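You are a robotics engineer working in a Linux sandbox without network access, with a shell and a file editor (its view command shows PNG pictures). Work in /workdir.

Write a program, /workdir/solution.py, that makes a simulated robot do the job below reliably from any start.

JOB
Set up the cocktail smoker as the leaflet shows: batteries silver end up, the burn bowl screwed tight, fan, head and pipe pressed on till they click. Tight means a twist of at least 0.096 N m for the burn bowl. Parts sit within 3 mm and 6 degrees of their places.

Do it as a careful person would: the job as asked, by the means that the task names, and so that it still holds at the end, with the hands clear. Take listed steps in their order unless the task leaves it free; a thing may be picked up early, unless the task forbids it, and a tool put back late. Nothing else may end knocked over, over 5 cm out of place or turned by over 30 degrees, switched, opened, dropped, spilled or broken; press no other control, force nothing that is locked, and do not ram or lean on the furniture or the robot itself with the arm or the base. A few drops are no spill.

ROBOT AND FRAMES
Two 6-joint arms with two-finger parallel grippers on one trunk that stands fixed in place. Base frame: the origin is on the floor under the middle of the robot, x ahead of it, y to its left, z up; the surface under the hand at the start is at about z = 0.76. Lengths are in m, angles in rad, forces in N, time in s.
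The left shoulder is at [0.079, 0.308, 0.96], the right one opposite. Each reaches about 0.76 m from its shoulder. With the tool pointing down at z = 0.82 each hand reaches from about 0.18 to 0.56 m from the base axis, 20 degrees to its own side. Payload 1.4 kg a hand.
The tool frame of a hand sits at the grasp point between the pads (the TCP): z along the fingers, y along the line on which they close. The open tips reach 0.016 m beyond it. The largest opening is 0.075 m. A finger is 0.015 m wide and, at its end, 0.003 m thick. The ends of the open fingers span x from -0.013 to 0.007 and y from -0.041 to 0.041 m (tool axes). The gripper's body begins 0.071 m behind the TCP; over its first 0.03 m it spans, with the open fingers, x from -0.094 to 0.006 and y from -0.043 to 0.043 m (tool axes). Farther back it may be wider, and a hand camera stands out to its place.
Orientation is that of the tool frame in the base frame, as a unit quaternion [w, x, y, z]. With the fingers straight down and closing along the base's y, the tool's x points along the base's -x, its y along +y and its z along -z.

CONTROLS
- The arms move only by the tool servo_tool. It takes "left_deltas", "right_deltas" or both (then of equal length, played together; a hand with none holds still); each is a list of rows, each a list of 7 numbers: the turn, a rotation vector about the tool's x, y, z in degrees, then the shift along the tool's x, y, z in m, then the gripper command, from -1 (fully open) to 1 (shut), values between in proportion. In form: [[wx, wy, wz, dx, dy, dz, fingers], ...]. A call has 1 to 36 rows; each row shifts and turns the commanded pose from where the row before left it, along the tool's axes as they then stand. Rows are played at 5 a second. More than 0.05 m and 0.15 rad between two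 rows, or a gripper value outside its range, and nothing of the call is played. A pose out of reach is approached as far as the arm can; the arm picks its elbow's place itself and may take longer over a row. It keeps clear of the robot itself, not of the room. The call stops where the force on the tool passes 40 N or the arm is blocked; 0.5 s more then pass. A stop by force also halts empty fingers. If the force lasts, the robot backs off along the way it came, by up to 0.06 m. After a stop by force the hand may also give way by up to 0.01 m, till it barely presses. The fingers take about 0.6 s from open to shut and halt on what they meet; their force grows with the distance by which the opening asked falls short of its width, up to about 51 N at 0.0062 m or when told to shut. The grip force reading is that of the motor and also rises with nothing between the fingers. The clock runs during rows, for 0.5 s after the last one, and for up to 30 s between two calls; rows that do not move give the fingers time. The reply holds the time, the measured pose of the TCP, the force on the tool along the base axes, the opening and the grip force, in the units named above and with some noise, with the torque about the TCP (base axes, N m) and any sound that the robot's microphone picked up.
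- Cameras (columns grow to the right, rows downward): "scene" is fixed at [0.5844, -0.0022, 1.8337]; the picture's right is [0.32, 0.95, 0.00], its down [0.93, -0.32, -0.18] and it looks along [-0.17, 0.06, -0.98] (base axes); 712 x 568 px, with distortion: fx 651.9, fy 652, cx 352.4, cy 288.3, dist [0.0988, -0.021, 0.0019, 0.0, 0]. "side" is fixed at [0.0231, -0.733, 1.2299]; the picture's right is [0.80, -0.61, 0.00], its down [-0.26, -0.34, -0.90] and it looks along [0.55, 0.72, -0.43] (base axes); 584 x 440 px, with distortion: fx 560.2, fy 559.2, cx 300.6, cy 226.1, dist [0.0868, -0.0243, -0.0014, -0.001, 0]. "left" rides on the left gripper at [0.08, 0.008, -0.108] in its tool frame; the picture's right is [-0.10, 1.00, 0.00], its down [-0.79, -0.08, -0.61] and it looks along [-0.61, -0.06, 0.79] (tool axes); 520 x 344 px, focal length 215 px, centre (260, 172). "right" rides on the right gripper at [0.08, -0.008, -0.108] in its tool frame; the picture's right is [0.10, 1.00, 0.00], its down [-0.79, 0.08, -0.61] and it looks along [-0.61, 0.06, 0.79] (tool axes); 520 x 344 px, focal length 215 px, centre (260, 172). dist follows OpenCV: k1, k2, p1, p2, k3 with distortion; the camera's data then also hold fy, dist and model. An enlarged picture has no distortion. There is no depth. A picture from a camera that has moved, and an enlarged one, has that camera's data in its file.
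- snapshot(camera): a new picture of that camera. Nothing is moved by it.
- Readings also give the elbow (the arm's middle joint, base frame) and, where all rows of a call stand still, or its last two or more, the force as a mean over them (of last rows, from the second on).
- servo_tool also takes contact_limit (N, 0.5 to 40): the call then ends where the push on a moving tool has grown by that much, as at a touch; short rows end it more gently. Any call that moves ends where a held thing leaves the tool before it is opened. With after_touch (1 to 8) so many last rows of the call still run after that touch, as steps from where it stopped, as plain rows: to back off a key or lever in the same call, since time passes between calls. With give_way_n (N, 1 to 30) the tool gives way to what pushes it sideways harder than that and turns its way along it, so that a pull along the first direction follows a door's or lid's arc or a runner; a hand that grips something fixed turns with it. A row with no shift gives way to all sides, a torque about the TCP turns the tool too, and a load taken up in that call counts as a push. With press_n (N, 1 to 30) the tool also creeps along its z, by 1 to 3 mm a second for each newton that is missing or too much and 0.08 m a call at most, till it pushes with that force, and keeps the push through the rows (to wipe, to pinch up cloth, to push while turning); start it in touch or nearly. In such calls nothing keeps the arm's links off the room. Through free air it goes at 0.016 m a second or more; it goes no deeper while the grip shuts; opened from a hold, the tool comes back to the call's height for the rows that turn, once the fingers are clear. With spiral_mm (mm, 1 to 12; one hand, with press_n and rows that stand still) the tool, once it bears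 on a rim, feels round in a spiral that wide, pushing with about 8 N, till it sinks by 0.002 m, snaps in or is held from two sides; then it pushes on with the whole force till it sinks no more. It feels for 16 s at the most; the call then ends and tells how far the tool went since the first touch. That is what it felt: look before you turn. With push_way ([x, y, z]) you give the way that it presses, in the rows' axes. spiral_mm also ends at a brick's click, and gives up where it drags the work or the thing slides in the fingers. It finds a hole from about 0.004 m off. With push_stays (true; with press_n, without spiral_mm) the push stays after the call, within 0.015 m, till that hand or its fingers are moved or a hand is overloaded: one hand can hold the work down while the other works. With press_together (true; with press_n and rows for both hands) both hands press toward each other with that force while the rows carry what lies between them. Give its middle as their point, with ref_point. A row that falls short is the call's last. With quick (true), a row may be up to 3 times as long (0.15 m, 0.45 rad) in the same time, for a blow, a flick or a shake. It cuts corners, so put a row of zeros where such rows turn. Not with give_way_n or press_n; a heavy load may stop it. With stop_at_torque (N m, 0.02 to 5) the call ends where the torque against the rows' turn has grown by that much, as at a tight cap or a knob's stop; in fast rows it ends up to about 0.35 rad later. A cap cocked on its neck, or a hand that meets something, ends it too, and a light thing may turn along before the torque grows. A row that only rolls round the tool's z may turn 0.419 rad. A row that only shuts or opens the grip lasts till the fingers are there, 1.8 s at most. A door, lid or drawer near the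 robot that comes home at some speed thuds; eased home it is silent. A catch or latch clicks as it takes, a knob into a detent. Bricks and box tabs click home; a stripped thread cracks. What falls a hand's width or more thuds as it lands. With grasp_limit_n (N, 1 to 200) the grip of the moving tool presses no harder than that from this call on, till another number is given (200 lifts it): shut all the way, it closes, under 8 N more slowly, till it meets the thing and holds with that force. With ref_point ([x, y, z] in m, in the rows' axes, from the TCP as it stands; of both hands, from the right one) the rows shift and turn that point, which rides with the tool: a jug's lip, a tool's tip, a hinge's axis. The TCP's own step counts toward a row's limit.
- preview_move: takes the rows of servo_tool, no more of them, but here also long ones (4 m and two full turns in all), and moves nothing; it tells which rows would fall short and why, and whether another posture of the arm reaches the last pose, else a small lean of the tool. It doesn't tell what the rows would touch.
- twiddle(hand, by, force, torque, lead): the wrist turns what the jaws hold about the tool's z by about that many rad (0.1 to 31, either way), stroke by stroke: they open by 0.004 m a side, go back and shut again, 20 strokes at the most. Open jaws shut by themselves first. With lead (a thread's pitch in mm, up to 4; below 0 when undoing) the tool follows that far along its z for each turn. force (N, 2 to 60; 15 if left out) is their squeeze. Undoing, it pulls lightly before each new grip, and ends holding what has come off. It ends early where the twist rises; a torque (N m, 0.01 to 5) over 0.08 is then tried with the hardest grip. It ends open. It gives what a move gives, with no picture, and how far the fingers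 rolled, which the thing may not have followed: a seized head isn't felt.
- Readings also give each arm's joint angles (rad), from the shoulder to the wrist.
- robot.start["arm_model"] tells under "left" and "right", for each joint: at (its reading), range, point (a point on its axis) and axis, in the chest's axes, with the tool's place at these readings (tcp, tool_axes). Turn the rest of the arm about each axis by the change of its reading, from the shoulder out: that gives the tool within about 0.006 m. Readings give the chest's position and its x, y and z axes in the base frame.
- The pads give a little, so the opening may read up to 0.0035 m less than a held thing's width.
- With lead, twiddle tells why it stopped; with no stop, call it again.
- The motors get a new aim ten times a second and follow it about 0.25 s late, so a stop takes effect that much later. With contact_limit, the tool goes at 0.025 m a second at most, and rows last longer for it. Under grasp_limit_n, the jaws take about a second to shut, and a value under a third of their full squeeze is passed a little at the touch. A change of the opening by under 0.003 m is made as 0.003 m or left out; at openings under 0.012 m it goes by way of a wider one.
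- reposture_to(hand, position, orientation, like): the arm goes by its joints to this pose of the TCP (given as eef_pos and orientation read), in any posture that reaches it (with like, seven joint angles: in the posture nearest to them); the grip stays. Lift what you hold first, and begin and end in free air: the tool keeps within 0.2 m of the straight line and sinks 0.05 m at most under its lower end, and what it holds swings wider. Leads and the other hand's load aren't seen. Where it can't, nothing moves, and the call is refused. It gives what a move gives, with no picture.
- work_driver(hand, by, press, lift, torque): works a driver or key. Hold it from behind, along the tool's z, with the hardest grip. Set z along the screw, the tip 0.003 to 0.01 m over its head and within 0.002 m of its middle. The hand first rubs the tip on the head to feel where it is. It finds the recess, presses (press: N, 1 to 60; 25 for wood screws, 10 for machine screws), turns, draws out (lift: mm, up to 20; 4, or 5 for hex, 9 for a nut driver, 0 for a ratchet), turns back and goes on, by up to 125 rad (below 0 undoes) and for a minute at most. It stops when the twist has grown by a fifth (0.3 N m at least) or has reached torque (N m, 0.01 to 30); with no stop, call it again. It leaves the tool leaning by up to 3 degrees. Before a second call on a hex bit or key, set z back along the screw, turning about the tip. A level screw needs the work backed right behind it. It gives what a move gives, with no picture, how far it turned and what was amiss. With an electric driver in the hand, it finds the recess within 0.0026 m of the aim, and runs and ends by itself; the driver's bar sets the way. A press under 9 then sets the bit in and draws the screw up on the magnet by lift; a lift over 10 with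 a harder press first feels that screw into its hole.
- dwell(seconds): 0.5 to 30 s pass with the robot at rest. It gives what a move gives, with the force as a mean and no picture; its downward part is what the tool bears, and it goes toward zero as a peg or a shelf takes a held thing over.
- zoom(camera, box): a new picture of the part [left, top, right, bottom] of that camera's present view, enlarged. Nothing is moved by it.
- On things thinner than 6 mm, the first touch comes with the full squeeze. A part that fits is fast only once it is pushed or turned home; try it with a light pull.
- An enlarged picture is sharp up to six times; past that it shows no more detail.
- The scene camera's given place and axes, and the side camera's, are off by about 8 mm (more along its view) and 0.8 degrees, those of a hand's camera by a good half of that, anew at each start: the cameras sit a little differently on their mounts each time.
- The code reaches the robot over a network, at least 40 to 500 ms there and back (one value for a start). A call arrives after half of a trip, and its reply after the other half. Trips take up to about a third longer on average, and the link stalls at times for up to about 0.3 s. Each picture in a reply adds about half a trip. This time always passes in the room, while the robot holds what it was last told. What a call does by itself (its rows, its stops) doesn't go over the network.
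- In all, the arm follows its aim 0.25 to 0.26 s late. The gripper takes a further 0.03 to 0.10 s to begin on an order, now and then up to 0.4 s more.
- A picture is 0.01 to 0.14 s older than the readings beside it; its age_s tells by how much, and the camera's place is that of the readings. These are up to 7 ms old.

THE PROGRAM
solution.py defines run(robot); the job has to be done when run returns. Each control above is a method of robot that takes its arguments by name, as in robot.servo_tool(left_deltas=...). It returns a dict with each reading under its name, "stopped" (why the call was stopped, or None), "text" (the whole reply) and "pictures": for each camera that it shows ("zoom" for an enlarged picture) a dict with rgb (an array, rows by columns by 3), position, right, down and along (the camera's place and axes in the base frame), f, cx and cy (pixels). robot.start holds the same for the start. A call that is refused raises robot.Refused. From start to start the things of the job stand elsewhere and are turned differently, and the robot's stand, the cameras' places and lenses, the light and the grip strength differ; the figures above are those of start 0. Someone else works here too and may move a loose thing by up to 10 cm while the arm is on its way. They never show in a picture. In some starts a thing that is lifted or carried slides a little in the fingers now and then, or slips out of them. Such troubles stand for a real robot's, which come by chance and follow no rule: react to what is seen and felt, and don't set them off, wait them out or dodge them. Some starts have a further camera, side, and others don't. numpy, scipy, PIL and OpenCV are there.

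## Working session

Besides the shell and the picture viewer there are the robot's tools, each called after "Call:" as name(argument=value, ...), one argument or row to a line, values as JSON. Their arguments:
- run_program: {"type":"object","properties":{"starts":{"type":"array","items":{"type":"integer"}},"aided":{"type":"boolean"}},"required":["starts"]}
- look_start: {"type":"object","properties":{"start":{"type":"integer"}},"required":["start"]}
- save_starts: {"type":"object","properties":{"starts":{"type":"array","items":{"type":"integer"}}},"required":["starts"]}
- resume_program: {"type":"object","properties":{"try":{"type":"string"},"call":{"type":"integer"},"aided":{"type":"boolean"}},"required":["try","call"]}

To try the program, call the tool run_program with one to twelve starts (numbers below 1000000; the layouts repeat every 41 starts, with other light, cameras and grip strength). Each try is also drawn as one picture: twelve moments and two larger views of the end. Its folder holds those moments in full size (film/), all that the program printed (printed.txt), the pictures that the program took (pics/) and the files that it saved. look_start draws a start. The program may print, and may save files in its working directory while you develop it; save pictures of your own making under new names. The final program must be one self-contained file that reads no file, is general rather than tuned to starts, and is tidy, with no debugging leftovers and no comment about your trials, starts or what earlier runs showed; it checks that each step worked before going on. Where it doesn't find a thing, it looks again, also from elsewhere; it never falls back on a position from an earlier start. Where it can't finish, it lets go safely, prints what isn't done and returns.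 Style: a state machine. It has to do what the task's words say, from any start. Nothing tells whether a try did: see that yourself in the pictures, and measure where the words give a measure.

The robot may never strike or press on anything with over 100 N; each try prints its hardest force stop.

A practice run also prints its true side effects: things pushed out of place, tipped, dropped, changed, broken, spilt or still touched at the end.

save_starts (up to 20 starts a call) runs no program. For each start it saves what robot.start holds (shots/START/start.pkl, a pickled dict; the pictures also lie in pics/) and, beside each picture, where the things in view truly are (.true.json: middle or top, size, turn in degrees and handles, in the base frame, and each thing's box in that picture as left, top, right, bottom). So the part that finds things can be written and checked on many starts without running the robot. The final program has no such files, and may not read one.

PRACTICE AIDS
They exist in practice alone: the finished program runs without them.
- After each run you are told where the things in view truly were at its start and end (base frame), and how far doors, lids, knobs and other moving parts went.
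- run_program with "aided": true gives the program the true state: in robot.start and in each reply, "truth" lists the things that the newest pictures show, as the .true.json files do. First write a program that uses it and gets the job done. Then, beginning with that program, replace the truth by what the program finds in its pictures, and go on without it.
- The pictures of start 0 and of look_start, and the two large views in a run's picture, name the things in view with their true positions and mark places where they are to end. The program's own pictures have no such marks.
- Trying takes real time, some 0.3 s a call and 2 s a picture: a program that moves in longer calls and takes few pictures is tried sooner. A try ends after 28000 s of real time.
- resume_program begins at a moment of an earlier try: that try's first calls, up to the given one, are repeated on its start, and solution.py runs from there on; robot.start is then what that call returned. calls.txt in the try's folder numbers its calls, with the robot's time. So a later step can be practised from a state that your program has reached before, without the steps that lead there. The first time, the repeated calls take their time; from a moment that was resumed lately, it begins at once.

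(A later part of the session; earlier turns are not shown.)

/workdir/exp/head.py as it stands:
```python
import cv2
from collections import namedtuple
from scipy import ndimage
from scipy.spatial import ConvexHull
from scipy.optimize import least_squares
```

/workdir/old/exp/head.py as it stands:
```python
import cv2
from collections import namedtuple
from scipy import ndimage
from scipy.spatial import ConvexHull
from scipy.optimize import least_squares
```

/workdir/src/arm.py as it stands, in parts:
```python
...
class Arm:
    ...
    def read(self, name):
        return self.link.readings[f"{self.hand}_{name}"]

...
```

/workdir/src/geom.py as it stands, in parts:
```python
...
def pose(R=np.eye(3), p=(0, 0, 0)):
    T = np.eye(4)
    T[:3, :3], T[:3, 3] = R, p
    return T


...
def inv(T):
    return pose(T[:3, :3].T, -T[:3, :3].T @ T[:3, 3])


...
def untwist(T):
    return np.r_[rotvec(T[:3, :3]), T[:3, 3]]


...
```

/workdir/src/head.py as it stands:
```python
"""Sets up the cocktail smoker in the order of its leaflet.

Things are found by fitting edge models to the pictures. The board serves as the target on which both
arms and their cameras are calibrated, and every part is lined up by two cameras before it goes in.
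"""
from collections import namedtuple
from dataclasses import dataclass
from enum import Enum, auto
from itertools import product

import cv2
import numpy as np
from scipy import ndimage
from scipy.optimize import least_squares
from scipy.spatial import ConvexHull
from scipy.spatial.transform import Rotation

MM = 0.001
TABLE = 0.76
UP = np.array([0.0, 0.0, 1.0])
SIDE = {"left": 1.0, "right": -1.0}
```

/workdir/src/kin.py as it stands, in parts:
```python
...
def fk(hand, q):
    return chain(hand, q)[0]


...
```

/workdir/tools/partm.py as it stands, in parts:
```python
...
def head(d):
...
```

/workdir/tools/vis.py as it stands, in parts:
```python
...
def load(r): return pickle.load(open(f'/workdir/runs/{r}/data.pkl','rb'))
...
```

```bash
cd /workdir && cat src/shape.py src/match.py
```

```text
# ---------------------------------------------------------------- edge models, built in millimetres

PLAIN, WARM, BLUE, GREY = (0, 0, 0), (1, 0, -1), (-1, 0, 1), (-1, -0.3, 0.3)
GOLD, LIGHT, SHADE = (0.4, 0.6, -1), (1, 0.5, -0.5), (-1, -0.8, -0.6)


def circle(r, count):
    """Points and outward normals round a circle."""
    a = (np.arange(count) + 0.5) / count * 2 * np.pi
    out = np.c_[np.cos(a), np.sin(a), 0 * a]
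    return r * out, out


def oblong(a, b, corner, count):
    """Points and outward normals round a rectangle of half sides a, b; count per side and per corner."""
    points, normals = [], []
    for k, (u, v, n) in enumerate([(a, b, count[1]), (b, a, count[0])] * 2):
        along = ((np.arange(n) + 0.5) / n * 2 - 1) * (v - corner)
        arc = circle(1, 4 * count[2])[1][:count[2]]
        at = np.vstack([np.c_[np.full(n, u), along, np.zeros(n)], [u - corner, v - corner, 0] + corner * arc])
        points.append(at @ rz(k * np.pi / 2).T)
        normals.append(np.vstack([np.tile([1.0, 0, 0], (n, 1)), arc]) @ rz(k * np.pi / 2).T)
    return np.vstack(points), np.vstack(normals)


def corners(xs, ys, zs):
    return np.array(list(product(xs, ys, zs)), float)


def hull(points):
    """Face planes, in metres, of the convex solid round points in millimetres."""
    return np.unique(np.round(ConvexHull(np.asarray(points) * MM).equations, 6), axis=0)


class Shape:
    """The edges that a camera can see of a thing, and the convex solids that make up its bulk.

    An edge's tint is the mix of log red, green and blue that is higher on its inner side than on its outer.
    """

    def __init__(self):
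        self.edges, self.opaque, self.bulk = [], [], []

    def crease(self, points, outer, inner, mode, tint=PLAIN, fillet=0.0):
        """Edge between two faces. It counts where "any" face shows, "both" do, or one alone ("outline")."""
        outer, inner = (np.broadcast_to(unit(face), points.shape) for face in (outer, inner))
        tangent, middle = unit(np.cross(outer, inner)), outer + inner
        core = points - fillet * middle / (1 + dots(outer, inner))[:, None]

        def seen(eye):
            ray = unit(eye - points)
            a, b = dots(outer, ray), dots(inner, ray)
            normal, outline = unit(np.cross(tangent, ray)), a * b < 0
            normal *= np.sign(dots(normal, np.where(outline[:, None], middle, outer - inner)))[:, None]
            shows = {"any": np.maximum(a, b) > 0.03, "both": np.minimum(a, b) > 0.05, "outline": outline}[mode]
            return core + fillet * np.where(outline[:, None], normal, unit(middle)), normal, shows

        self.edges.append((seen, tint))

    def rim(self, loop, at, slopes, mode, tint=PLAIN, fillet=0.0):
        """Level edge along a loop; slopes are its faces' normals, in degrees above the outward level."""
        points, out = loop
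        self.crease(points + at, *(np.cos(s) * out + np.sin(s) * UP for s in np.radians(slopes)), mode, tint, fillet)

    def uprights(self, x, a, b, heights, tint, fillet=0.0):
        for sx, sy in product((1, -1), repeat=2):
            self.crease(corners([x + sx * a], [sy * b], heights), [sx, 0, 0], [0, sy, 0], "outline", tint, fillet)

    def wire(self, points, tangent, outward, tint=PLAIN):
        """Edge that is always part of the outline."""
        def seen(eye):
            normal = unit(np.cross(tangent, eye - points))
            return points, normal * np.sign(normal @ outward)[:, None], np.ones(len(points), bool)

        self.edges.append((seen, tint))

    def lathe(self, x, r, z, tint=PLAIN, slope=0.0):
        """Outline of a turned surface about the upright at x, with radii r at heights z."""
        r, z, slope = (np.tile(v, 2) for v in np.broadcast_arrays(r, z, slope))
        side = np.repeat([1, -1], len(z) // 2)

        def seen(eye):
            c = (r - np.tan(slope) * (eye[2] - z)) / max(np.hypot(eye[0] - x, eye[1]), 1e-9)
            a = np.arctan2(eye[1], eye[0] - x) + side * np.arccos(np.clip(c, -1, 1))
            normal = np.c_[np.cos(a) * np.cos(slope), np.sin(a) * np.cos(slope), np.sin(slope)]
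            return np.c_[x + r * np.cos(a), r * np.sin(a), z], normal, np.abs(c) < 0.97

        self.edges.append((seen, tint))

    def tube(self, line, r, count, tint):
        """Round tube along a polyline."""
        for a, b in zip(line, line[1:]):
            self.solid(np.vstack([end + corners(*[(-0.8 * r, 0.8 * r)] * 3) for end in (a, b)]), clear=True)
        length = np.r_[0, np.cumsum(np.linalg.norm(np.diff(line, axis=0), axis=1))]
        centre = np.array([np.interp(np.linspace(1, length[-1] - 1, count), length, v) for v in line.T]).T
        centre, tangent = np.tile(centre, (2, 1)), np.tile(unit(np.gradient(centre, axis=0)), (2, 1))
        side = np.repeat([1, -1], count)[:, None]

        def seen(eye):
            ray = eye - centre
            across = ray - tangent * dots(ray, tangent)[:, None]
            c = np.minimum(r / np.linalg.norm(across, axis=1), 1)[:, None]
            normal = unit(across) * c + unit(np.cross(tangent, across)) * side * np.sqrt(1 - c * c)
            return centre + r * normal, normal, np.abs(dots(unit(ray), tangent)) < 0.93

        self.edges.append((seen, tint))

    def ball(self, centre, r, count):
        def seen(eye):
            w = unit(eye - centre)
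            u = unit(np.cross(w, [0.3, 0.5, 0.1]))
            c = r / np.linalg.norm(eye - centre)
            normal = circle(1, count)[0] @ [u, np.cross(w, u), w] * np.sqrt(1 - c * c) + c * w
            return centre + r * normal, normal, np.ones(count, bool)

        self.edges.append((seen, PLAIN))
        self.solid(centre + r * np.vstack([circle(np.cos(a), 12)[0] + np.sin(a) * UP for a in np.linspace(-1.4, 1.4, 7)]))

    def solid(self, points, clear=False):
        """Convex bulk round the points; it hides what lies behind it unless it is clear."""
        self.bulk.append(np.asarray(points, float))
        if not clear:
            self.opaque.append(hull(points))

    def prism(self, points, at, z0, z1, clear=False):
        self.solid(np.vstack([points + [*at, z0], points + [*at, z1]]), clear)

    def plate(self, a, b, corner, height, fillet, count):
        """Wooden plate with round corners."""
        loop = oblong(a, b, corner, count)
        self.rim(loop, (0, 0, height), (0, 90), "outline", WARM, fillet)
        self.rim(loop, (0, 0, 0), (0, -90), "outline", WARM, fillet)
        self.prism(oblong(a - 1, b - 1, corner, (2, 2, 2))[0], (0, 0), 2, height - 1.5)

    def boss(self, x, r, z0, z1, tint, count=28):
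        """Upright cylinder that stands on a face."""
        self.lathe(x, r, np.linspace(z0 + 1, z1 - 1, 10), tint)
        self.rim(circle(r, count), (x, 0, z1), (0, 90), "outline", tint)
        self.rim(circle(r, count), (x, 0, z1), (0, 90), "both")
        self.rim(circle(r, count), (x, 0, z0), (0, 90), "both", tuple(-c for c in tint))
        self.prism(circle(r, 16)[0], (x, 0), z0, z1)

    def joined(self, *others):
        """This shape together with others, each given with the shift of its origin."""
        whole = Shape()
        for shape, at in ((self, (0, 0, 0)), *others):
            at = np.array(at, float)

            def carry(seen, at=at):
                def carried(eye):
                    points, normals, shows = seen(eye - at)
                    return points + at, normals, shows
                return carried

            whole.edges += [(carry(seen), tint) for seen, tint in shape.edges]
            whole.opaque += [np.c_[p[:, :3], p[:, 3] - p[:, :3] @ at * MM] for p in shape.opaque]
            whole.bulk += [points + at for points in shape.bulk]
        return whole

    def hides(self, eye, points, margin):
        hidden = np.zeros(len(points), bool)
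        for planes in self.opaque:
            start = planes[:, :3] @ eye + planes[:, 3] - margin
            rate = (points - eye) @ planes[:, :3].T
            t = -start / np.where(np.abs(rate) < 1e-12, 1e-12, rate)
            hidden |= np.where(rate < 0, t, 0).max(1) < np.where(rate >= 0, t, 1).min(1).clip(None, 1)
        return hidden

    def outline(self, eye):
        """Edge points in metres, their normals across the line of sight, whether each shows, and their tints."""
        parts = [seen(eye / MM) for seen, _ in self.edges]
        points, normals, shows = (np.concatenate(x) for x in zip(*parts))
        shows[shows] = ~self.hides(eye, points[shows] * MM, -0.4 * MM)
        tints = np.repeat([tint for _, tint in self.edges], [len(part[0]) for part in parts], axis=0)
        return points * MM, normals, shows, tints


# ---------------------------------------------------------------- fitting edge models to pictures

Trace = namedtuple("Trace", "pixels normals slopes tints scale")
Fit = namedtuple("Fit", "pose cov support count misfit")


def camera_pose(picture):
    u, _, vt = np.linalg.svd(np.c_[picture["right"], picture["down"], picture["along"]])
    return pose(u @ vt, picture["position"])


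class View:
    """A picture without distortion, the pose of its camera, and the shapes known to block it."""

    def __init__(self, picture, camera):
        self.rgb = picture["rgb"].astype(np.float32)
        self.f, self.centre = picture["f"], np.array([picture["cx"], picture["cy"]]) - 0.5
        self.size = np.array(self.rgb.shape[1::-1])
        self.camera, self.blockers, self.maps = camera, [], {}

    @property
    def eye(self):
        return self.camera[:3, 3]

    def project(self, points):
        c = apply(inv(self.camera), points)
        return self.centre + self.f * c[..., :2] / np.maximum(c[..., 2:], 1e-3)

    def ray(self, pixel):
        return unit(self.camera[:3, :3] @ [*(pixel - self.centre) / self.f, 1])

    def inside(self, pixels, border=2):
        return ((pixels >= border) & (pixels <= self.size - 1 - border)).all(-1)

    def colours(self, pixels):
        flat = np.asarray(pixels, np.float32).reshape(len(pixels), -1, 2)
        got = cv2.remap(self.rgb, flat, None, cv2.INTER_LINEAR, borderMode=cv2.BORDER_REPLICATE)
        return got.reshape(*np.shape(pixels)[:-1], 3)

    def trace(self, shape, T, border=2, blocked=True):
        """Pixels and picture normals of the shape's visible edges, and how a twist of T shifts them."""
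        points, normals, shows, tints = shape.outline(apply(inv(T), self.eye))
        C = inv(self.camera) @ T
        c = apply(C, points)
        pixels = self.centre + self.f * c[:, :2] / np.maximum(c[:, 2:], 1e-3)
        shows &= (c[:, 2] > 0.02) & self.inside(pixels, border)
        for blocker, B in self.blockers if blocked else ():
            shows[shows] = ~blocker.hides(apply(inv(B), self.eye), apply(inv(B) @ T, points[shows]), 0.3 * MM)
        points, normals, scale = points[shows], normals[shows], self.f / c[shows, 2]
        across = (normals @ C[:3, :3].T)[:, :2]
        slopes = np.c_[np.cross(points, normals), normals] * (scale / np.linalg.norm(across, axis=1))[:, None]
        return Trace(pixels[shows], unit(across), slopes, tints[shows], scale)

    def edges_near(self, trace, reach):
        """For each traced point, the offsets along its normal of the four best colour steps, and their weights."""
        steps = np.arange(-reach - 3, reach + 4)
        along = np.c_[-trace.normals[:, 1], trace.normals[:, 0]]
        line = trace.pixels[:, None] + steps[:, None] * trace.normals[:, None]
        colour = np.mean([self.colours(line + k * along[:, None]) for k in (-2, -1, 0, 1, 2)], 0)
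        slope = ndimage.gaussian_filter1d(colour, 1.0, 1, order=1)
        contrast = slope / (ndimage.gaussian_filter1d(colour, 2.0, 1) + 25)
        size, weight = np.linalg.norm(slope, axis=2), np.linalg.norm(contrast, axis=2)
        weight = weight ** 2 / (weight ** 2 + 0.04 ** 2) * (0.5 + 0.5 * weight / (weight + 0.15))
        weight *= np.where(dots(contrast, trace.tints[:, None]) > 0, 0.15, 1.0)
        a, b, c = size[:, 2:-4], size[:, 3:-3], size[:, 4:-2]
        weight = np.where((b > a) & (b >= c) & self.inside(line[:, 3:-3]), weight[:, 3:-3], 0)
        offset = steps[3:-3] + np.clip(0.5 * (a - c) / np.minimum(a - 2 * b + c, -1e-6), -0.5, 0.5)
        best = np.argsort(-weight, 1)[:, :4]
        return np.take_along_axis(offset, best, 1), np.take_along_axis(weight, best, 1)

    def responses(self, tint, shrink):
        """How well each place of the shrunk picture suits an edge of this tint, for each of 16 directions."""
        if (tint, shrink) not in self.maps:
            small = cv2.resize(self.rgb, None, fx=1 / shrink, fy=1 / shrink, interpolation=cv2.INTER_AREA)
            small = np.log(cv2.GaussianBlur(small, (0, 0), 0.7) + 25)
            gx, gy = (cv2.Sobel(small, cv2.CV_32F, *d) / 8 for d in ((1, 0), (0, 1)))
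            if any(tint):
                gx, gy = (-(g @ np.float32(unit(tint)))[..., None] for g in (gx, gy))
            total = (gx ** 2 + gy ** 2).sum(2)
            strength, maps = np.sqrt(total) / (np.sqrt(total) + 0.04), []
            for a in np.arange(16) * np.pi / 8:
                g = np.float32(np.cos(a)) * gx + np.float32(np.sin(a)) * gy
                power = ((np.maximum(g, 0) if any(tint) else g) ** 2).sum(2)
                fit = cv2.dilate((power / (total + 1e-9)) ** 3 * strength, np.ones((3, 3), np.uint8))
                maps.append(np.uint8(255 * cv2.GaussianBlur(fit, (0, 0), 1.0)))
            self.maps[tint, shrink] = np.array(maps)
        return self.maps[tint, shrink]


def sweep(view, shape, poses, reach, grain, level=False, best=4):
    """The best few distinct poses among those given, each slid by up to reach across the picture in steps of grain.

    With level they slide at their height, otherwise they swing round the camera.
    """
    found = []
    if not poses:
        return found
    scale = view.f / max(np.median([apply(inv(view.camera), T[:3, 3])[2] for T in poses]), 0.05)
    shrink = max(int(round(grain * scale)), 1)
    n = int(reach * scale / shrink) + 1
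    for T in poses:
        trace = view.trace(shape, T, -n * shrink, blocked=len(poses) < 30)
        if len(trace.pixels) < 12:
            continue
        cells = np.round((trace.pixels + 0.5) / shrink - 0.5).astype(int)
        bins = np.round(np.arctan2(trace.normals[:, 1], trace.normals[:, 0]) * 8 / np.pi).astype(int) % 16
        score = np.zeros((2 * n + 1, 2 * n + 1), np.int32)
        for (u, v), b, tint in zip(cells.tolist(), bins, trace.tints.tolist()):
            top, left = max(n - v, 0), max(n - u, 0)
            part = view.responses(tuple(tint), shrink)[b, v - n + top:max(v + n + 1, 0), u - n + left:max(u + n + 1, 0)]
            score[top:top + part.shape[0], left:left + part.shape[1]] += part
        middle = apply(T, np.vstack(shape.bulk).mean(0) * MM) if level else T[:3, 3]
        pixel = view.project(middle) if level else trace.pixels.mean(0)
        for _ in range(2):
            v, u = np.unravel_index(score.argmax(), score.shape)
            ray = view.ray(pixel + shrink * np.array([u - n, v - n]))
            if not level:
                found.append((score[v, u] / len(bins), turned(T, rot(np.cross(view.ray(pixel), ray)), view.eye)))
            elif ray[2] < -0.05:
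                found.append((score[v, u] / len(bins), moved(T, view.eye + ray * (middle - view.eye)[2] / ray[2] - middle)))
            score[max(v - 4, 0):v + 5, max(u - 4, 0):u + 5] = 0
    kept = []
    for _, T in sorted(found, key=lambda x: -x[0]):
        if len(kept) < best and all(gap(T, K)[0] > 3 * grain or gap(T, K)[1] > 0.2 for K in kept):
            kept.append(T)
    return kept


def refine(views, shape, T, cov, reach, prior=None, rounds=3):
    """Pulls the pose T onto the edges in the views, within reach, under a prior pose of covariance cov."""
    prior, stiffness = T if prior is None else prior, np.linalg.inv(cov)
    for k in range(rounds):
        found = []
        for view in views:
            trace = view.trace(shape, T)
            if len(trace.pixels):
                span = max(reach * np.median(trace.scale) / 2 ** k, 3.0)
                offset, weight = view.edges_near(trace, int(min(span * 1.3, 45)) + 1)
                found.append((trace.slopes, offset, weight, np.full((len(offset), 1), span / 2)))
        if sum(len(f[0]) for f in found) < 12:
            return Fit(T, cov, 0.0, 0, 0.0)
        slopes, offsets, weights, widths = map(np.concatenate, zip(*found))
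        drift, x = untwist(inv(prior) @ T), np.zeros(6)
        for step in range(12):
            width = np.maximum(widths * 0.85 ** step, 0.8)
            likely = weights * np.exp(-0.5 * ((offsets - (slopes @ x)[:, None]) / width) ** 2)
            share = likely / (likely.sum(1, keepdims=True) + 0.08) / (2 * width) ** 2
            info = slopes.T @ (slopes * share.sum(1, keepdims=True))
            x = np.linalg.solve(info + stiffness, slopes.T @ (share * offsets).sum(1) - stiffness @ drift)
        T = T @ twist(x)
    support = (np.minimum(weights * 2, 1) * np.exp(-0.5 * ((offsets - (slopes @ x)[:, None]) / 1.2) ** 2)).max(1)
    drift = untwist(inv(prior) @ T)
    return Fit(T, np.linalg.inv(info + stiffness), support.mean(), len(support), np.sqrt(drift @ stiffness @ drift))


def best_fit(fits):
    return max(fits, key=lambda fit: fit.support, default=Fit(np.eye(4), np.eye(6), 0.0, 0, 0.0))
```

```bash
cd /workdir && cat src/things.py; cat runs/007_start0/log.txt; cat tools/mont.py
```

```text
# ---------------------------------------------------------------- the things; origins lie in the middle of the foot

UNIT_X, UNIT_TOP, RING_X, DECK, MOTOR_X, MOTOR_TOP = 82, 73.7, -62, 18.6, 94, 80.5
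CELL_X, CELL_Y, SOCKET_X, STUD_X, LID = 62.6, 10.2, -24.5, 18, 29.3
RACK_TOP, LEG_X, BAR_Z, SHORT_LEG = 14, 61, 78, 34


def board_shape():
    s = Shape()
    s.plate(135, 72, 18, DECK, 3, (30, 16, 4))
    s.rim(oblong(38.1, 27.2, 2.5, (18, 13, 0)), (UNIT_X, 0, DECK), (0, 90), "both", WARM)
    s.uprights(UNIT_X, 38.1, 27.2, np.linspace(DECK + 3, UNIT_TOP - 3, 16), GREY, 2)
    s.prism(corners((-37.6, 37.6), (-26.8, 26.8), [0]), (UNIT_X, 0), 0, UNIT_TOP - 0.4)
    for r, out, count in ((51.1, 0, 60), (25.5, 180, 40)):
        s.rim(circle(r, count), (RING_X, 0, DECK), (out, 90), "both", WARM)
        s.rim(circle(r, count), (RING_X, 0, 25.1), (out, 90), "outline", GREY, 3.5)
    return s


def works_shape():
    """What shows of the motor unit's top until the head is on."""
    s = Shape()
    s.rim(oblong(38.1, 27.2, 2.5, (18, 13, 0)), (UNIT_X, 0, UNIT_TOP), (0, 90), "outline", GREY, 2)
    s.rim(oblong(31.8, 20.2, 1, (18, 13, 0)), (UNIT_X, 0, 79.5), (20, 90), "outline", GREY)
    for xs, ys in (((-33, 33), (19.5, 22)), ((-33, 33), (-22, -19.5)), ((30.5, 33), (-22, 22)), ((-33, -30.5), (-22, 22))):
        s.prism(corners(xs, ys, [0]), (UNIT_X, 0), 70, 78.8)
    s.rim(circle(9.1, 28), (MOTOR_X, 0, MOTOR_TOP), (0, 90), "any")
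    s.lathe(MOTOR_X, 2.47, np.linspace(82, 89, 5))
    s.prism(circle(2.5, 8)[0], (MOTOR_X, 0), 70, 90.5)
    for y in (CELL_Y, -CELL_Y):
        s.rim(circle(9.6, 20), (CELL_X, y, 76.4), (0, 90), "any", (1, 1, 1))
    return s


def rack_shape():
    s = Shape()
    s.plate(80, 26, 8, RACK_TOP, 2.5, (24, 8, 2))
    for x in (-52, 0):
        s.rim(circle(10.5, 16), (x, 0, 28), (0, 90), "any")
        s.prism(circle(10, 12)[0], (x, 0), RACK_TOP, 28)
    return s


def stand_shape():
    """The pipe's holder, in the pipe's axes."""
    s = Shape()
    s.plate(86, 28, 8, RACK_TOP, 2.5, (24, 8, 2))
    for x, top in ((LEG_X, 28), (-LEG_X, 28 + SHORT_LEG)):
        s.lathe(x, 8.6, np.arange(RACK_TOP + 2, top, 4))
        s.prism(circle(8.6, 12)[0], (x, 0), RACK_TOP, top)
    return s


def battery_shape():
    s = Shape()
    s.lathe(0, 7.1, np.linspace(2, 32, 18), BLUE)
    s.lathe(0, 7.1, np.linspace(34.5, 47, 8))
    s.rim(circle(7.1, 24), (0, 0, 33.4), (-5, 5), "both", WARM)
    s.rim(circle(7.1, 24), (0, 0, 48.2), (0, 90), "any", fillet=0.1)
    s.rim(circle(7.1, 24), (0, 0, 0), (0, -90), "outline", BLUE, 0.3)
    s.rim(circle(2.4, 10), (0, 0, 50.1), (0, 90), "outline", fillet=0.3)
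    s.prism(circle(7.1, 16)[0], (0, 0), 0, 48.2)
    return s


def pellet_shape():
    s = Shape()
    s.lathe(0, 7.55, np.linspace(2, 28, 16))
    s.rim(circle(7.55, 28), (0, 0, 29.7), (0, 90), "outline", fillet=1.3)
    s.rim(circle(7.55, 28), (0, 0, 0), (0, -90), "outline", fillet=1.3)
    s.prism(circle(7.2, 16)[0], (0, 0), 0.5, 29.5)
    return s


def fan_shape():
    s = Shape()
    s.rim(circle(16, 44), (0, 0, 0), (0, -90), "outline", WARM, 0.3)
    s.rim(circle(16, 44), (0, 0, 2), (0, 90), "outline", WARM, 0.3)
    s.rim(circle(5, 22), (0, 0, 13.8), (0, 90), "outline", LIGHT, 0.5)
    s.prism(circle(16, 20)[0], (0, 0), 0, 2)
    s.prism(circle(4.7, 10)[0], (0, 0), 0, 13.5)
    turns = np.array([rz(k * np.pi / 5) for k in range(10)])

    def all_round(points):
        return np.vstack([np.broadcast_to(points, (4, 3)) @ R.T for R in turns])

    for side in (1, -1):
        top, end = corners(np.linspace(7.5, 15, 4), [0.69 * side], [12.8]), corners([16.1], [0.69 * side], (3.5, 6, 9, 11.5))
        s.crease(all_round(top), all_round([0, side, 0]), UP, "any", LIGHT)
        s.crease(all_round(end), all_round([1, 0, 0]), all_round([0, side, 0]), "outline")
    for R in turns:
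        s.prism(corners((0, 16.1), (-0.69, 0.69), [0]) @ R.T, (0, 0), 0, 12.8)
    return s


def head_shape():
    s = Shape()
    s.rim(oblong(38, 27, 1, (20, 14, 0)), (0, 0, 0), (0, -90), "outline", GREY)
    s.uprights(0, 38, 27, np.linspace(2, 23, 8), GREY)
    s.rim(oblong(36.9, 26.1, 3, (20, 14, 0)), (0, 0, LID), (0, 90), "outline", GREY, 3.3)
    s.solid(np.vstack([corners((-38, 38), (-27, 27), (0, 24)), corners((-34, 34), (-23, 23), [LID - 0.3])]))
    s.boss(SOCKET_X, 9, LID, 44.8, WARM)
    s.lathe(STUD_X, 4.8, np.linspace(LID + 1, 35.5, 4), GOLD)
    s.rim(circle(4.05, 16), (STUD_X, 0, 38.1), (30, 90), "outline", GOLD)
    s.rim(circle(4.8, 16), (STUD_X, 0, LID), (0, 90), "both", BLUE)
    s.prism(circle(4.2, 12)[0], (STUD_X, 0), LID, 38.1)
    return s


def bowl_shape():
    s = Shape()
    s.lathe(0, 13.45, np.linspace(13, 25, 12), GOLD)
    s.lathe(0, np.linspace(10.1, 11.2, 6), np.linspace(1, 10.5, 6), GOLD)
    s.rim(circle(13.45, 36), (0, 0, 26.1), (0, 90), "outline", GOLD)
    s.rim(circle(13.45, 18), (0, 0, 26.1), (0, 90), "both")
    s.rim(circle(13.45, 36), (0, 0, 11.8), (0, -90), "outline")
    s.rim(circle(10.05, 28), (0, 0, 0), (0, -90), "outline", GOLD)
    s.rim(circle(11.1, 32), (0, 0, 26.1), (135, 90), "any")
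    s.prism(circle(13.45, 18)[0], (0, 0), 11.8, 26.1)
    s.prism(circle(10, 14)[0], (0, 0), 0, 11.8)
    return s


def pipe_shape():
    s = Shape()
    a = np.linspace(0, np.pi / 2, 7)
    bend = np.c_[LEG_X - 20 + 20 * np.cos(a), 0 * a, BAR_Z - 20 + 20 * np.sin(a)]
    s.tube(np.vstack([[LEG_X, 0, 0], bend, bend[::-1] * [-1, 1, 1], [-LEG_X, 0, SHORT_LEG]]), 4.95, 80, WARM)
    for x, z in ((LEG_X, 0), (-LEG_X, SHORT_LEG)):
        s.rim(circle(4.95, 12), (x, 0, z), (0, -90), "outline", WARM, 0.5)
    return s


def glass_shape():
    s = Shape()
    s.rim(circle(29.1, 48), (0, 0, 64), (0, 90), "any", SHADE)
    s.rim(circle(27, 48), (0, 0, 64), (180, 90), "any", SHADE)
    s.lathe(0, np.linspace(25.6, 28.9, 16), np.linspace(3, 61, 16), slope=-0.058)
    s.rim(circle(25.4, 30), (0, 0, 0), (-4, -90), "outline")
    s.solid(np.vstack([circle(25.4, 16)[0], circle(29.1, 16)[0] + 64 * UP]), clear=True)
    return s


def ice_shape():
    s = Shape()
    s.ball(20 * UP, 20, 48)
    return s


def mould_shape():
    s = Shape()
    s.rim(circle(22, 40), (0, 0, 9.8), (0, 90), "outline", BLUE)
    s.rim(circle(22, 40), (0, 0, 9.8), (0, 90), "both")
    s.rim(circle(22, 40), (0, 0, 0), (0, -90), "outline", BLUE)
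    s.lathe(0, 22, np.linspace(1, 9, 4), BLUE)
    s.prism(circle(22, 20)[0], (0, 0), 0, 9.8)
    return s


def dome_shape():
    s = Shape()
    a = np.linspace(0.08, 1.25, 12)
    r, z = 54.8 * np.cos(a), 65.5 + 47 * np.sin(a)
    s.lathe(0, 54.8, np.linspace(3, 65, 14))
    s.lathe(0, r, z, slope=np.arctan2(54.8 * np.sin(a), 47 * np.cos(a)))
    s.rim(circle(54.8, 40), (0, 0, 0), (0, -90), "outline")
    s.boss(0, 12, 110, 130, WARM)
    s.rim(circle(7.2, 20), (0, 0, 130), (135, 90), "any")
    s.solid(np.vstack([circle(55, 16)[0]] + [circle(u, 16)[0] + v * UP for u, v in zip(r[::3], z[::3])]), clear=True)
    return s


def leaflet_shape():
    """Only its bulk, in the board's axes: it stands behind the board and leans back."""
    s = Shape()
    s.solid(np.vstack([corners((-225, 245), (98, 260), [0]), corners((-225, 245), (165, 200), [295])]), clear=True)
    return s


def finger_shape(width):
    """The outlines of both fingers as the hand's own camera sees them, in tool axes."""
    s = Shape()
    outer = np.array([[6, 1.61, 14.8], [6.45, 6.22, -12.75], [6.9, 8.6, -19.6], [7.45, 17.9, -42.6]])
    inner = np.array([[-8.1, 0, 14.8], [-17.5, 0, 4.7], [-29, 0, -12.6], [-59.2, 2.8, -42.6]])
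    for side in (1, -1):
        for line, out in ((outer, side), (inner, -side)):
            line = (line + [0, width / 2, 0]) * [1, side, 1]
            for a, b in zip(line, line[1:]):
                s.wire(np.linspace(a, b, 10)[1:-1], b - a, [0, out, 0], BLUE)
        s.wire(corners([4.5], side * (width / 2 + np.array([0.4, 0.8, 1.2])), [15.8]), [0, 1, 0], [0.5, 0, 1], BLUE)
    return s


def hand_blocks(width):
    """Corners of the blocks that make up a gripper opened to width: fingers, body, motor, camera and its stalk."""
    sections = [corners((back, 6.5), (0, thick), [z]) for z, back, thick in
                ((16, -6, 2), (5, -17, 3.5), (-13, -29, 6.3), (-43, -59, 18), (-66, -90, 30))]
    blocks = [(np.stack([a, b], 1).reshape(8, 3) + [0, width / 2, 0]) * [1, side, 1]
              for side in (1, -1) for a, b in zip(sections, sections[1:])]
    return blocks + [corners((-94, 8), (-48, 48), (-66, -104)), corners((-90, -8), (-38, 38), (-104, -205)),
                     corners((76, 106), (-24, 24), (-102, -136)), corners((-10, 80), (-12, 12), (-112, -132))]


SHAPES = {"board": board_shape().joined((works_shape(), (0, 0, 0))), "rack": rack_shape(), "stand": stand_shape(),
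          "far battery": battery_shape(), "near battery": battery_shape(), "pellet": pellet_shape(),
          "fan": fan_shape(), "head": head_shape(), "bowl": bowl_shape(), "pipe": pipe_shape(),
          "glass": glass_shape(), "ice": ice_shape(), "mould": mould_shape(), "dome": dome_shape(),
          "leaflet": leaflet_shape()}
settle
    [-0.75 -0.04 -1.78] [-0.  -3.3 12.2 -9.4 -0.8  4.6]
    [-0.55 -0.04 -1.28] [ 2.9  2.   0.2  2.2  7.2 -1.6]
    [-1.25  1.26 -0.88] [ 2.1  0.7  0.6  2.1 -4.2 -2.3]
    [0.85 0.16 0.42] [-1.5 -1.5  3.3 -7.3 -1.8  5. ]
    [ 0.55 -0.34  1.92] [ 0.2 -1.1 -4.2  2.2  2.1 -7.5]
settle
    [0.09 0.47 1.88] [ 0.1 -0.9 -5.   3.7 -1.7  0.7]
    [-0.01  0.47  0.08] [-0.   0.4 -0.8 -0.1 -2.3  0.9]
    [ 0.49  0.17 -1.92] [ 1.2  7.9 -7.2  5.5  4.6  0.4]
    [-1.31 -0.03 -3.62] [-0.8  3.7  3.6  2.7 -4.8  4.7]
    [-0.11 -0.13  0.48] [-0.1 -0.8 -0.7  1.6  1.6  5.8]
down
    [-1.21 -0.13 -1.52] [ 1.2  2.  -0.9  6.3 -0.7 -6.1]
up
    [-0.4 -0.2 -0.6] [ 0.6  3.1 -5.1  7.6  0.9 -3.2]
settle
    [-0.81 -1.19  0.71] [-0.2 -6.4  7.7 -2.6  2.  -5.5]
    [ 0.39  0.71 -1.89] [-0.5  6.3 -4.1  1.7 -3.7  1.7]
    [ 0.39 -0.69 -0.39] [-0.8 -0.9  3.7 -4.   2.7  2.3]
    [0.39 0.41 0.71] [-1.1 -0.4 -0.9 -1.6 -5.  -1.4]
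    [-1.11 -0.99 -0.19] [-0.  -1.3 -0.1  6.9  1.9  0.1]
settle
    [0.63 0.55 0.52] [ 2.2  1.6 -3.1 -0.7  6.3  1.8]
    [-0.57  0.25  0.12] [-1.  -1.2  0.6  1.2 -6.8 -2.5]
    [ 0.23 -1.05 -0.38] [-0.8 -1.6  4.4 -3.5  3.8 -0.1]
    [0.23 1.15 0.62] [ 1.9  3.2 -7.3  4.4  1.5  3.5]
    [ 0.43 -0.05 -1.98] [ 0.7  1.5  6.  -8.   2.6 -4.5]
down
    [-2.07  2.05  0.52] [  1.3  -0.1  -5.1  10.6 -11.5   4.5]
up
    [ 0.7 -0.8  1.3] [-3.6  1.8 -8.7  7.8 -6.  -3.2]
settle
    [-0.05 -1.16  1.59] [-4.6 -4.6  1.2  1.4 -8.2  0.7]
    [-0.15  0.24 -0.41] [ 0.9  0.7  0.2 -0.2  0.4 -3.3]
    [ 0.05  0.04 -0.61] [ 1.7  0.1  2.8 -3.3  6.2  3.6]
    [ 0.05 -0.36 -3.91] [-2.4  8.8 -3.   4.6 -5.6 -0.8]
    [ 0.05  0.64 -1.61] [ 1.7  2.4  2.5 -4.1  2.4  0.9]
    [-0.2  1.   2.5] [ 0.8 -0.4 -9.8 11.9 -4.   1.6]
settle
    [-0.94  0.89 -1.77] [ 3.5  7.4 -2.8  5.7  2.1  3.6]
    [-0.04 -0.61  2.03] [ -3.7 -11.1   6.1  -5.5  -4.3  -0.9]
    [0.66 0.19 0.33] [-0.7  4.  -6.3  4.2 -3.1 -4.1]
    [-0.24  0.09 -2.57] [ 1.1  4.7  4.3 -4.9  1.9  1.1]
    [0.66 0.39 1.63] [ 2.  -1.8 -4.   2.   2.4 -0.1]
settle
    [-1.02  0.31  0.06] [-0.8 -2.1  2.1  1.7 -4.5  0.1]
    [ 0.48 -0.59  0.36] [ 0.1  1.5 -3.2  2.1  3.5 -2.2]
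    [0.38 0.21 0.46] [-1.8 -0.9 -0.5 -0.9 -3.9  3. ]
    [-0.42 -0.29 -1.14] [-0.7 -0.9  5.6 -4.7 -0.7 -2.3]
    [-0.32 -0.19  0.26] [ 0.5 -1.3  0.5  1.   1.9  0.4]
settle
    [ 0.97  0.13 -0.  ] [-1.   3.6 -4.2  0.6 -2.7 -2.4]
    [-0.93 -0.07 -0.3 ] [ 1.2 -3.1  4.9 -1.6  1.9 -0.9]
    [0.57 0.33 1.2 ] [-0.3 -0.4 -4.1  2.4 -2.1  0.2]
    [ 0.77 -0.77 -0.2 ] [-2.8  6.1 -6.9  4.8 -1.3 -2.4]
    [-1.03 -0.57 -3.7 ] [ 0.3  6.   6.8 -4.3  3.6  2.1]
down
    [ 0.07 -0.37  1.  ] [-0.2 -4.3  1.6 -1.1  2.3  1.7]
import sys
from PIL import Image, ImageDraw
def mont(files,out,cols=2,w=None,label=True):
    ims=[Image.open(f).convert('RGB') if isinstance(f,str) else Image.fromarray(f) for f in files]
    if w: ims=[i.resize((w,int(i.height*w/i.width)),Image.LANCZOS) for i in ims]
    W=max(i.width for i in ims);H=max(i.height for i in ims)
    rows=(len(ims)+cols-1)//cols
    M=Image.new('RGB',(W*cols,H*rows))
    for k,i in enumerate(ims):
        M.paste(i,((k%cols)*W,(k//cols)*H))
        if label and isinstance(files[k],str):
            ImageDraw.Draw(M).text(((k%cols)*W+3,(k//cols)*H+3),'/'.join(files[k].split('/')[-3::2]),fill=(255,255,0))
    M.save(out)
if __name__=='__main__':
    mont(sys.argv[4:],sys.argv[1],int(sys.argv[2]),int(sys.argv[3]) or None)
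```

```bash
cd /workdir && cat > tmp/t1.py <<'E'
import pickle,numpy as np
exec(open('src/head.py').read()+open('src/geom.py').read()+open('src/kin.py').read())
np.set_printoptions(precision=2,suppress=True,linewidth=200)
for s in range(12):
    st=pickle.load(open(f'shots/{s}/start.pkl','rb'))
    if s==0: print([k for k in st.keys()]); print(st['right_joint angles'],st['right_orientation'],st['right_eef_pos']); print({k:v for k,v in st['pictures']['right'].items() if k!='rgb'})
    for h in SIDE:
        q=np.array(st[h+'_joint angles'])[[0,1,3,4,5,6]]
        w,x,y,z=st[h+'_orientation'];T=pose(Rotation.from_quat([x,y,z,w]).as_matrix(),st[h+'_eef_pos'])
        print(s,h,untwist(inv(fk(h,q))@T)*1e3)
E
python tmp/t1.py; cat runs/007_start0/calls.txt | head -30; ls runs/007_start0 runs/006_start0
```

```text
['stopped', 'text', 't', 'left_eef_pos', 'left_orientation', 'left_force', 'left_moment', 'left_grip_width', 'left_grip_force', 'left_joint angles', 'left_elbow', 'right_eef_pos', 'right_orientation', 'right_force', 'right_moment', 'right_grip_width', 'right_grip_force', 'right_joint angles', 'right_elbow', 'chest position', 'chest axes', 'pictures', 'arm_model']
[0.22, 0.148, 0.0, 1.63, 1.365, 1.564, 0.223] [-0.002, 0.001, 1.0, 0.003] [0.319, -0.2307, 0.9889]
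{'position': array([ 0.24, -0.24,  1.1 ]), 'right': array([-0.1 ,  1.  ,  0.01]), 'down': array([0.79, 0.07, 0.61]), 'along': array([ 0.61,  0.06, -0.79]), 'f': 215.4, 'cx': 260.0, 'cy': 172.0, 'age_s': 0.105}
0 left [ 0.98  0.22  0.   -0.05 -0.14  0.25]
0 right [ 0.32  1.14 -1.   -0.04  0.26  0.36]
1 left [-0.17 -0.36  2.02  0.12  0.14  0.17]
1 right [ 0.28 -1.2   0.97 -0.33  0.12 -0.02]
2 left [-0.94  0.99 -0.03 -0.06 -0.15 -0.12]
2 right [ 0.81  1.51  1.96  0.26 -0.62  0.17]
3 left [ 0.55 -0.41  0.04  0.1  -0.15 -0.19]
3 right [-0.64  0.61 -0.03 -0.33 -0.12  0.39]
4 left [ 1.57 -0.34  1.    0.37 -0.33 -0.09]
4 right [-0.09  0.01 -0.02  0.03 -0.13  0.01]
5 left [-0.75  1.04  0.02  0.21  0.05 -0.15]
5 right [1.12 2.99 0.02 0.4  0.2  0.37]
6 left [ 0.86 -0.48  1.01  0.09  0.07  0.18]
6 right [ 0.1   2.13  0.02 -0.05 -0.03  0.42]
7 left [ 0.65 -1.11  1.02  0.14 -0.38  0.21]
7 right [0.56 1.81 0.98 0.53 0.13 0.08]
8 left [ 0.75 -0.44  0.01 -0.23 -0.07 -0.14]
8 right [ 0.66 -3.23  1.   -0.14 -0.5  -0.38]
9 left [-0.46 -2.49 -0.01 -0.54 -0.09 -0.07]
9 right [ 1.93  0.72 -1.97  0.44 -0.03 -0.01]
10 left [ 1.6   0.01 -0.   -0.24 -0.07 -0.12]
10 right [-1.23 -1.04 -0.   -0.08 -0.    0.24]
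11 left [-0.5  -0.38  0.02  0.07 -0.14  0.02]
11 right [-0.72 -1.54  2.01 -0.1  -0.14  0.09]
1 3.6 s servo_tool
2 7.2 s servo_tool
3 7.3 s zoom
4 7.5 s zoom
5 7.8 s zoom
6 8.0 s zoom
7 8.1 s zoom
8 8.3 s zoom
9 8.5 s zoom
10 8.7 s zoom
11 8.9 s zoom
12 15.0 s servo_tool
13 17.1 s servo_tool
14 19.1 s servo_tool
15 21.1 s servo_tool
16 23.1 s servo_tool
17 25.2 s servo_tool
18 27.2 s servo_tool
19 29.2 s servo_tool
20 31.3 s servo_tool
21 33.3 s servo_tool
22 35.4 s servo_tool
23 37.6 s servo_tool
24 39.2 s servo_tool
25 41.3 s servo_tool
26 43.3 s servo_tool
27 45.3 s servo_tool
28 47.4 s servo_tool
29 49.4 s servo_tool
30 51.4 s servo_tool
runs/006_start0:
calls.txt
data.pkl
film
film.png
log.txt
pics
printed.txt
solution.py

runs/007_start0:
calls.txt
data.pkl
film
film.png
log.txt
pics
printed.txt
solution.py
```

```bash
cd /workdir && cat old/exp/base.py | head -80; cat old/exp/e1.py; head -c 5000 runs/001_start0/printed.txt
```

```text
import pickle,time
np.set_printoptions(precision=4,suppress=True,linewidth=200)
class Dev:
    def __init__(s,robot):
        s.robot=robot; s.last=robot.start
        s.cmd={h:read_pose(s.last,h) for h in SIDE}; s.grip={h:-1.0 for h in SIDE}; s.log=[]; s.pics=[]
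        s.truth=robot.start.get('truth')
    def find(s,name):
        return [t for t in s.truth if t['name']==name]
    def rows(s,h,Ts,grip=None):
        rows=[];c=s.cmd[h]
        if grip is not None: s.grip[h]=grip
        for T in Ts:
            D=inv(c)@T
            rows.append([*np.degrees(rotvec(D[:3,:3])),*D[:3,3],s.grip[h]]);c=T
        s.cmd[h]=c
        return [[float(v) for v in r] for r in rows]
    def play(s,h,Ts,grip=None,**kw):
        rows=s.rows(h,Ts,grip)
        for i in range(0,len(rows),36):
            r=s.robot.servo_tool(**{h+'_deltas':rows[i:i+36]},**kw); s.last=r
            s.log.append((h,s.cmd[h].copy(),{k:v for k,v in r.items() if k!='pictures'}))
            if r['stopped']: print('STOP',r['stopped']);break
        return r
    def line(s,h,T,step=.03,hold=1,**kw):
        A=s.cmd[h];w=rotvec(T[:3,:3]@A[:3,:3].T);d=T[:3,3]-A[:3,3]
        n=int(max(np.linalg.norm(d)/step,np.linalg.norm(w)/.11))+1
        return s.play(h,[pose(rot(w*k/n)@A[:3,:3],A[:3,3]+d*k/n) for k in range(1,n+1)]+[T]*hold,**kw)
    def joint(s,h,T,hold=1,**kw):
        a=ik(h,s.cmd[h]);b=ik(h,T);n=int(np.abs(b-a).max()/.05)+1
        return s.play(h,[fk(h,a+(b-a)*k/n) for k in range(1,n+1)]+[T]*hold,**kw)
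    def shot(s,cam,box=None,tag=''):
        r=s.robot.zoom(camera=cam,box=[float(b) for b in box]) if box is not None else s.robot.snapshot(camera=cam)
        p=dict(list(r['pictures'].values())[0]);p['cam']=cam;p['tag']=tag;p['truth']=r.get('truth')
        p['read']={k:v for k,v in s.last.items() if k not in('pictures','text')};p['cmd']={h:s.cmd[h].copy() for h in SIDE}
        s.pics.append(p);return p
    def save(s):
        pickle.dump((s.log,s.pics,s.truth),open('data.pkl','wb'))
def proj(p,X):
    d=np.asarray(X)-p['position'];return np.array([p['cx']+p['f']*(d@p['right'])/(d@p['along']),p['cy']+p['f']*(d@p['down'])/(d@p['along'])]).T
def boxat(p,X,zoom):
    u=proj(p,X);H,W=p['rgb'].shape[:2];w,h=W/zoom/2,H/zoom/2
    u=np.clip(u,[w,h],[W-w,H-h]);return [u[0]-w,u[1]-h,u[0]+w,u[1]+h]
def radial(h,p):
    d=np.asarray(p)-shoulder(h);return np.arctan2(d[1],d[0])
LOG=open('log.txt','w')
def say(*a):
    print(*a,file=LOG,flush=True)
def run(robot):
    D=Dev(robot)
    b=D.find('smoker board')[0];B=pose(rz(np.radians(b['yaw'])),[*b['centre'][:2],.76])
    unit=apply(B,[.09,0,.08]);ring=apply(B,[-.055,0,.02])
    home={h:D.cmd[h].copy() for h in SIDE}
    p=[.2,.42,1.0];D.joint('left',pose(tool_axes(radial('left',p),0),p))
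    p=[.2,-.42,1.0];D.joint('right',pose(tool_axes(radial('right',p),0),p))
    sc=D.shot('scene')
    D.shot('scene',boxat(sc,unit,6),'unit');D.shot('scene',boxat(sc,b['centre'],3),'board')
    if 'side' in robot.start['pictures']:
        sd=D.shot('side');D.shot('side',boxat(sd,unit,5),'unit')
    for h in('right','left'):
        tgt=unit if h=='right' else ring
        for tilt,dh,back,up in[(10,0,.12,.12),(25,0,.06,.08),(35,0,.03,.06),(45,0,.03,.05),(35,25,.05,.07),(35,-25,.05,.07),(20,50,.1,.1),(20,-50,.1,.1),(50,0,.0,.1),(0,0,.2,.12)]:
            a=radial(h,tgt);p=np.array([*tgt[:2],.84+up])-back*np.array([np.cos(a),np.sin(a),0])
            T=pose(tool_axes(a+np.radians(dh),np.radians(tilt)),p);q=ik(h,T)
            if q is None or (q>Q_MAX-.03).any() or (q<Q_MIN+.03).any(): print('skip',h,tilt,dh,q);continue
            r=D.joint(h,T,hold=3)
            print(h,tilt,dh,q,read_joints(r,h)-q,r[h+'_mean force'])
            s=D.shot(h,None,'wide');D.shot(h,boxat(s,tgt,2.2),'zoom')
        p=[.2,.42*SIDE[h],1.0];D.joint(h,pose(tool_axes(radial(h,p),0),p))
    D.save()
{'stopped': None, 'text': 't: 0.0\nleft_eef_pos: [0.2923, 0.4162, 0.9868]\nleft_orientation: [-0.003, -0.001, 1.0, 0.006]\nleft_force: [-0.6, 0.4, 0.1]\nleft_moment: [0.01, 0.01, 0.01]\nleft_grip_width: 0.075\nleft_grip_force: 0.1\nleft_joint angles: [-0.391, 0.105, 0.0, 1.688, 1.349, 1.585, -0.389]\nleft_elbow: [0.1041, 0.3179, 1.223]\nright_eef_pos: [0.319, -0.2307, 0.9889]\nright_orientation: [-0.002, 0.001, 1.0, 0.003]\nright_force: [0.2, -0.2, 0.3]\nright_moment: [0.0, 0.03, 0.03]\nright_grip_width: 0.075\nright_grip_force: 0.1\nright_joint angles: [0.22, 0.148, 0.0, 1.63, 1.365, 1.564, 0.223]\nright_elbow: [0.1178, -0.287, 1.2211]\nchest position: [-0.0001, -0.0001, 0.96]\nchest axes: [[1.0, 0.0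, 0.0], [0.0, 1.0, 0.0], [0.0, 0.0, 1.0]]', 't': 0.0, 'left_eef_pos': [0.2923, 0.4162, 0.9868], 'left_orientation': [-0.003, -0.001, 1.0, 0.006], 'left_force': [-0.6, 0.4, 0.1], 'left_moment': [0.01, 0.01, 0.01], 'left_grip_width': 0.075, 'left_grip_force': 0.1, 'left_joint angles': [-0.391, 0.105, 0.0, 1.688, 1.349, 1.585, -0.389], 'left_elbow': [0.1041, 0.3179, 1.223], 'right_eef_pos': [0.319, -0.2307, 0.9889], 'right_orientation': [-0.002, 0.001, 1.0, 0.003], 'right_force': [0.2, -0.2, 0.3], 'right_moment': [0.0, 0.03, 0.03], 'right_grip_width': 0.075, 'right_grip_force': 0.1, 'right_joint angles': [0.22, 0.148, 0.0, 1.63, 1.365, 1.564, 0.223], 'right_elbow': [0.1178, -0.287, 1.2211], 'chest position': [-0.0001, -0.0001, 0.96], 'chest axes': [[1.0, 0.0, 0.0], [0.0, 1.0, 0.0], [0.0, 0.0, 1.0]], 'truth': [{'name': 'battery', 'centre': [0.517, -0.176, 0.799], 'size': [0.014, 0.014, 0.05], 'yaw': -90.0, 'tilt': 0, 'foot_top_z': [0.774, 0.824]}, {'name': 'battery', 'centre': [0.516, -0.228, 0.799], 'size': [0.014, 0.014, 0.05], 'yaw': -90.0, 'tilt': 0, 'foot_top_z': [0.774, 0.824]}, {'name': 'oak pellet', 'centre': [0.516, -0.28, 0.789], 'size': [0.015, 0.015, 0.03], 'yaw': -90.0, 'tilt': 0, 'foot_top_z': [0.774, 0.804]}, {'name': 'rocks glass', 'centre': [0.466, 0.255, 0.792], 'size': [0.058, 0.058, 0.064], 'yaw': -93.0, 'tilt': 0, 'foot_top_z': [0.76, 0.824]}, {'name': 'ice ball', 'centre': [0.486, 0.369, 0.783], 'size': [0.04, 0.04, 0.04], 'yaw': -103.0, 'tilt': 0, 'foot_top_z': [0.763, 0.803]}, {'name': 'smoke dome', 'centre': [0.651, 0.307, 0.825], 'size': [0.11, 0.11, 0.13], 'yaw': -105.0, 'tilt': 0, 'foot_top_z': [0.76, 0.89]}, {'name': 'fan wheel', 'centre': [0.439, -0.176, 0.767], 'size': [0.032, 0.032, 0.014], 'yaw': -88.0, 'tilt': 0, 'foot_top_z': [0.76, 0.774]},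 {'name': 'smoker head', 'centre': [0.402, -0.26, 0.782], 'size': [0.076, 0.054, 0.045], 'yaw': -96.0, 'tilt': 0, 'foot_top_z': [0.76, 0.805]}, {'name': 'burn bowl', 'centre': [0.377, -0.368, 0.773], 'size': [0.027, 0.027, 0.026], 'yaw': -105.0, 'tilt': 0, 'foot_top_z': [0.76, 0.786]}, {'name': 'smoke pipe', 'centre': [0.623, -0.338, 0.815], 'size': [0.132, 0.01, 0.083], 'yaw': 72.0, 'tilt': 0, 'foot_top_z': [0.774, 0.857]}, {'name': 'parts holder', 'centre': [0.516, -0.228, 0.774], 'size': [0.16, 0.052, 0.028], 'yaw': -90.0, 'tilt': 0, 'foot_top_z': [0.76, 0.788]}, {'name': 'ice mould', 'centre': [0.486, 0.369, 0.765], 'size': [0.044, 0.044, 0.01], 'yaw': -103.0, 'tilt': 0, 'foot_top_z': [0.76, 0.77]}, {'name': 'smoker board', 'centre': [0.546, 0.009, 0.806], 'size': [0.27, 0.144, 0.092], 'yaw': -94.0, 'tilt': 0, 'foot_top_z': [0.76, 0.852]}, {'name': 'parts holder', 'centre': [0.623, -0.339, 0.791], 'size': [0.172, 0.056, 0.062], 'yaw': -108.0, 'tilt': 0, 'foot_top_z': [0.76, 0.822]}], 'pictures': ['scene', 'right', 'left', 'side'], 'arm_model': {'left': {'at': [-0.39078, 0.10542, 0.0, 1.68773, 1.34896, 1.58424, -0.38921], 'range': [[-2.58309, 3.01942], [-1.53589, 2.05949], [0.0, 0.0], [0.03491, 3.05433], [-1.53589, 1.53589], [0.03491, 3.10669], [-2.05949, 2.05949]], 'point': [[0.06, 0.3, -0.0409], [0.0785, 0.3076, 0.0], [0.0785, 0.3076, 0.0], [0.1042, 0.3182, 0.2625], [0.3373, 0.4143, 0.267], [0.3738, 0.4293, 0.193], [0.3371, 0.4147, 0.1577]], 'axis': [[0.0, 0.0, -1.0], [-0.381, 0.9246, 0.0], [0.0, 0.0, 0.0], [-0.381, 0.9246, 0.0], [-0.381, 0.9246, 0.0], [0.9246, 0.381, -0.0004], [0.0055, -0.0123, 0.9999]], 'slides': [False, False, False, False, False, False, False], 'tcp': [0.2924, 0.4162, 0.027], 'tool_axes': [[-1.0, -0.0016, 0.0055], [-0.0016, 0.9999, 0.0123], [-0.0055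, 0.0123, -0.9999]]}, 'right': {'at': [0.22078, 0.14888, 0.0, 1.63049, 1.36415, 1.56329, 0.22253], 'range': [[-2.58309, 3.01942], [-1.53589, 2.05949], [0.0, 0.0], [0.03491, 3.05433], [-1.53589, 1.53589], [0.03491, 3.10669], [-2.05949, 2.05949]], 'point': [[0.06, -0.3, -0.0409], [0.0795, -0.2956, 0.0], [0.0795, -0.2956, 0.0], [0.1177, -0.287, 0.2611], [0.3637, -0.2318, 0.269], [0.4021, -0.2232, 0.1949], [0.3635, -0.2316, 0.1597]], 'axis': [[0.0, 0.0, 1.0], [-0.219, 0.9757, 0.0], [0.0, 0.0, 0.0], [-0.219, 0.9757, 0.0], [-0.219, 0.9757, 0.0], [-0.9757, -0.219, 0.002], [-0.0036, 0.0068, -1.0]], 'slides': [False, False, False, False, False, False, False], 'tcp': [0.319, -0.2306, 
```

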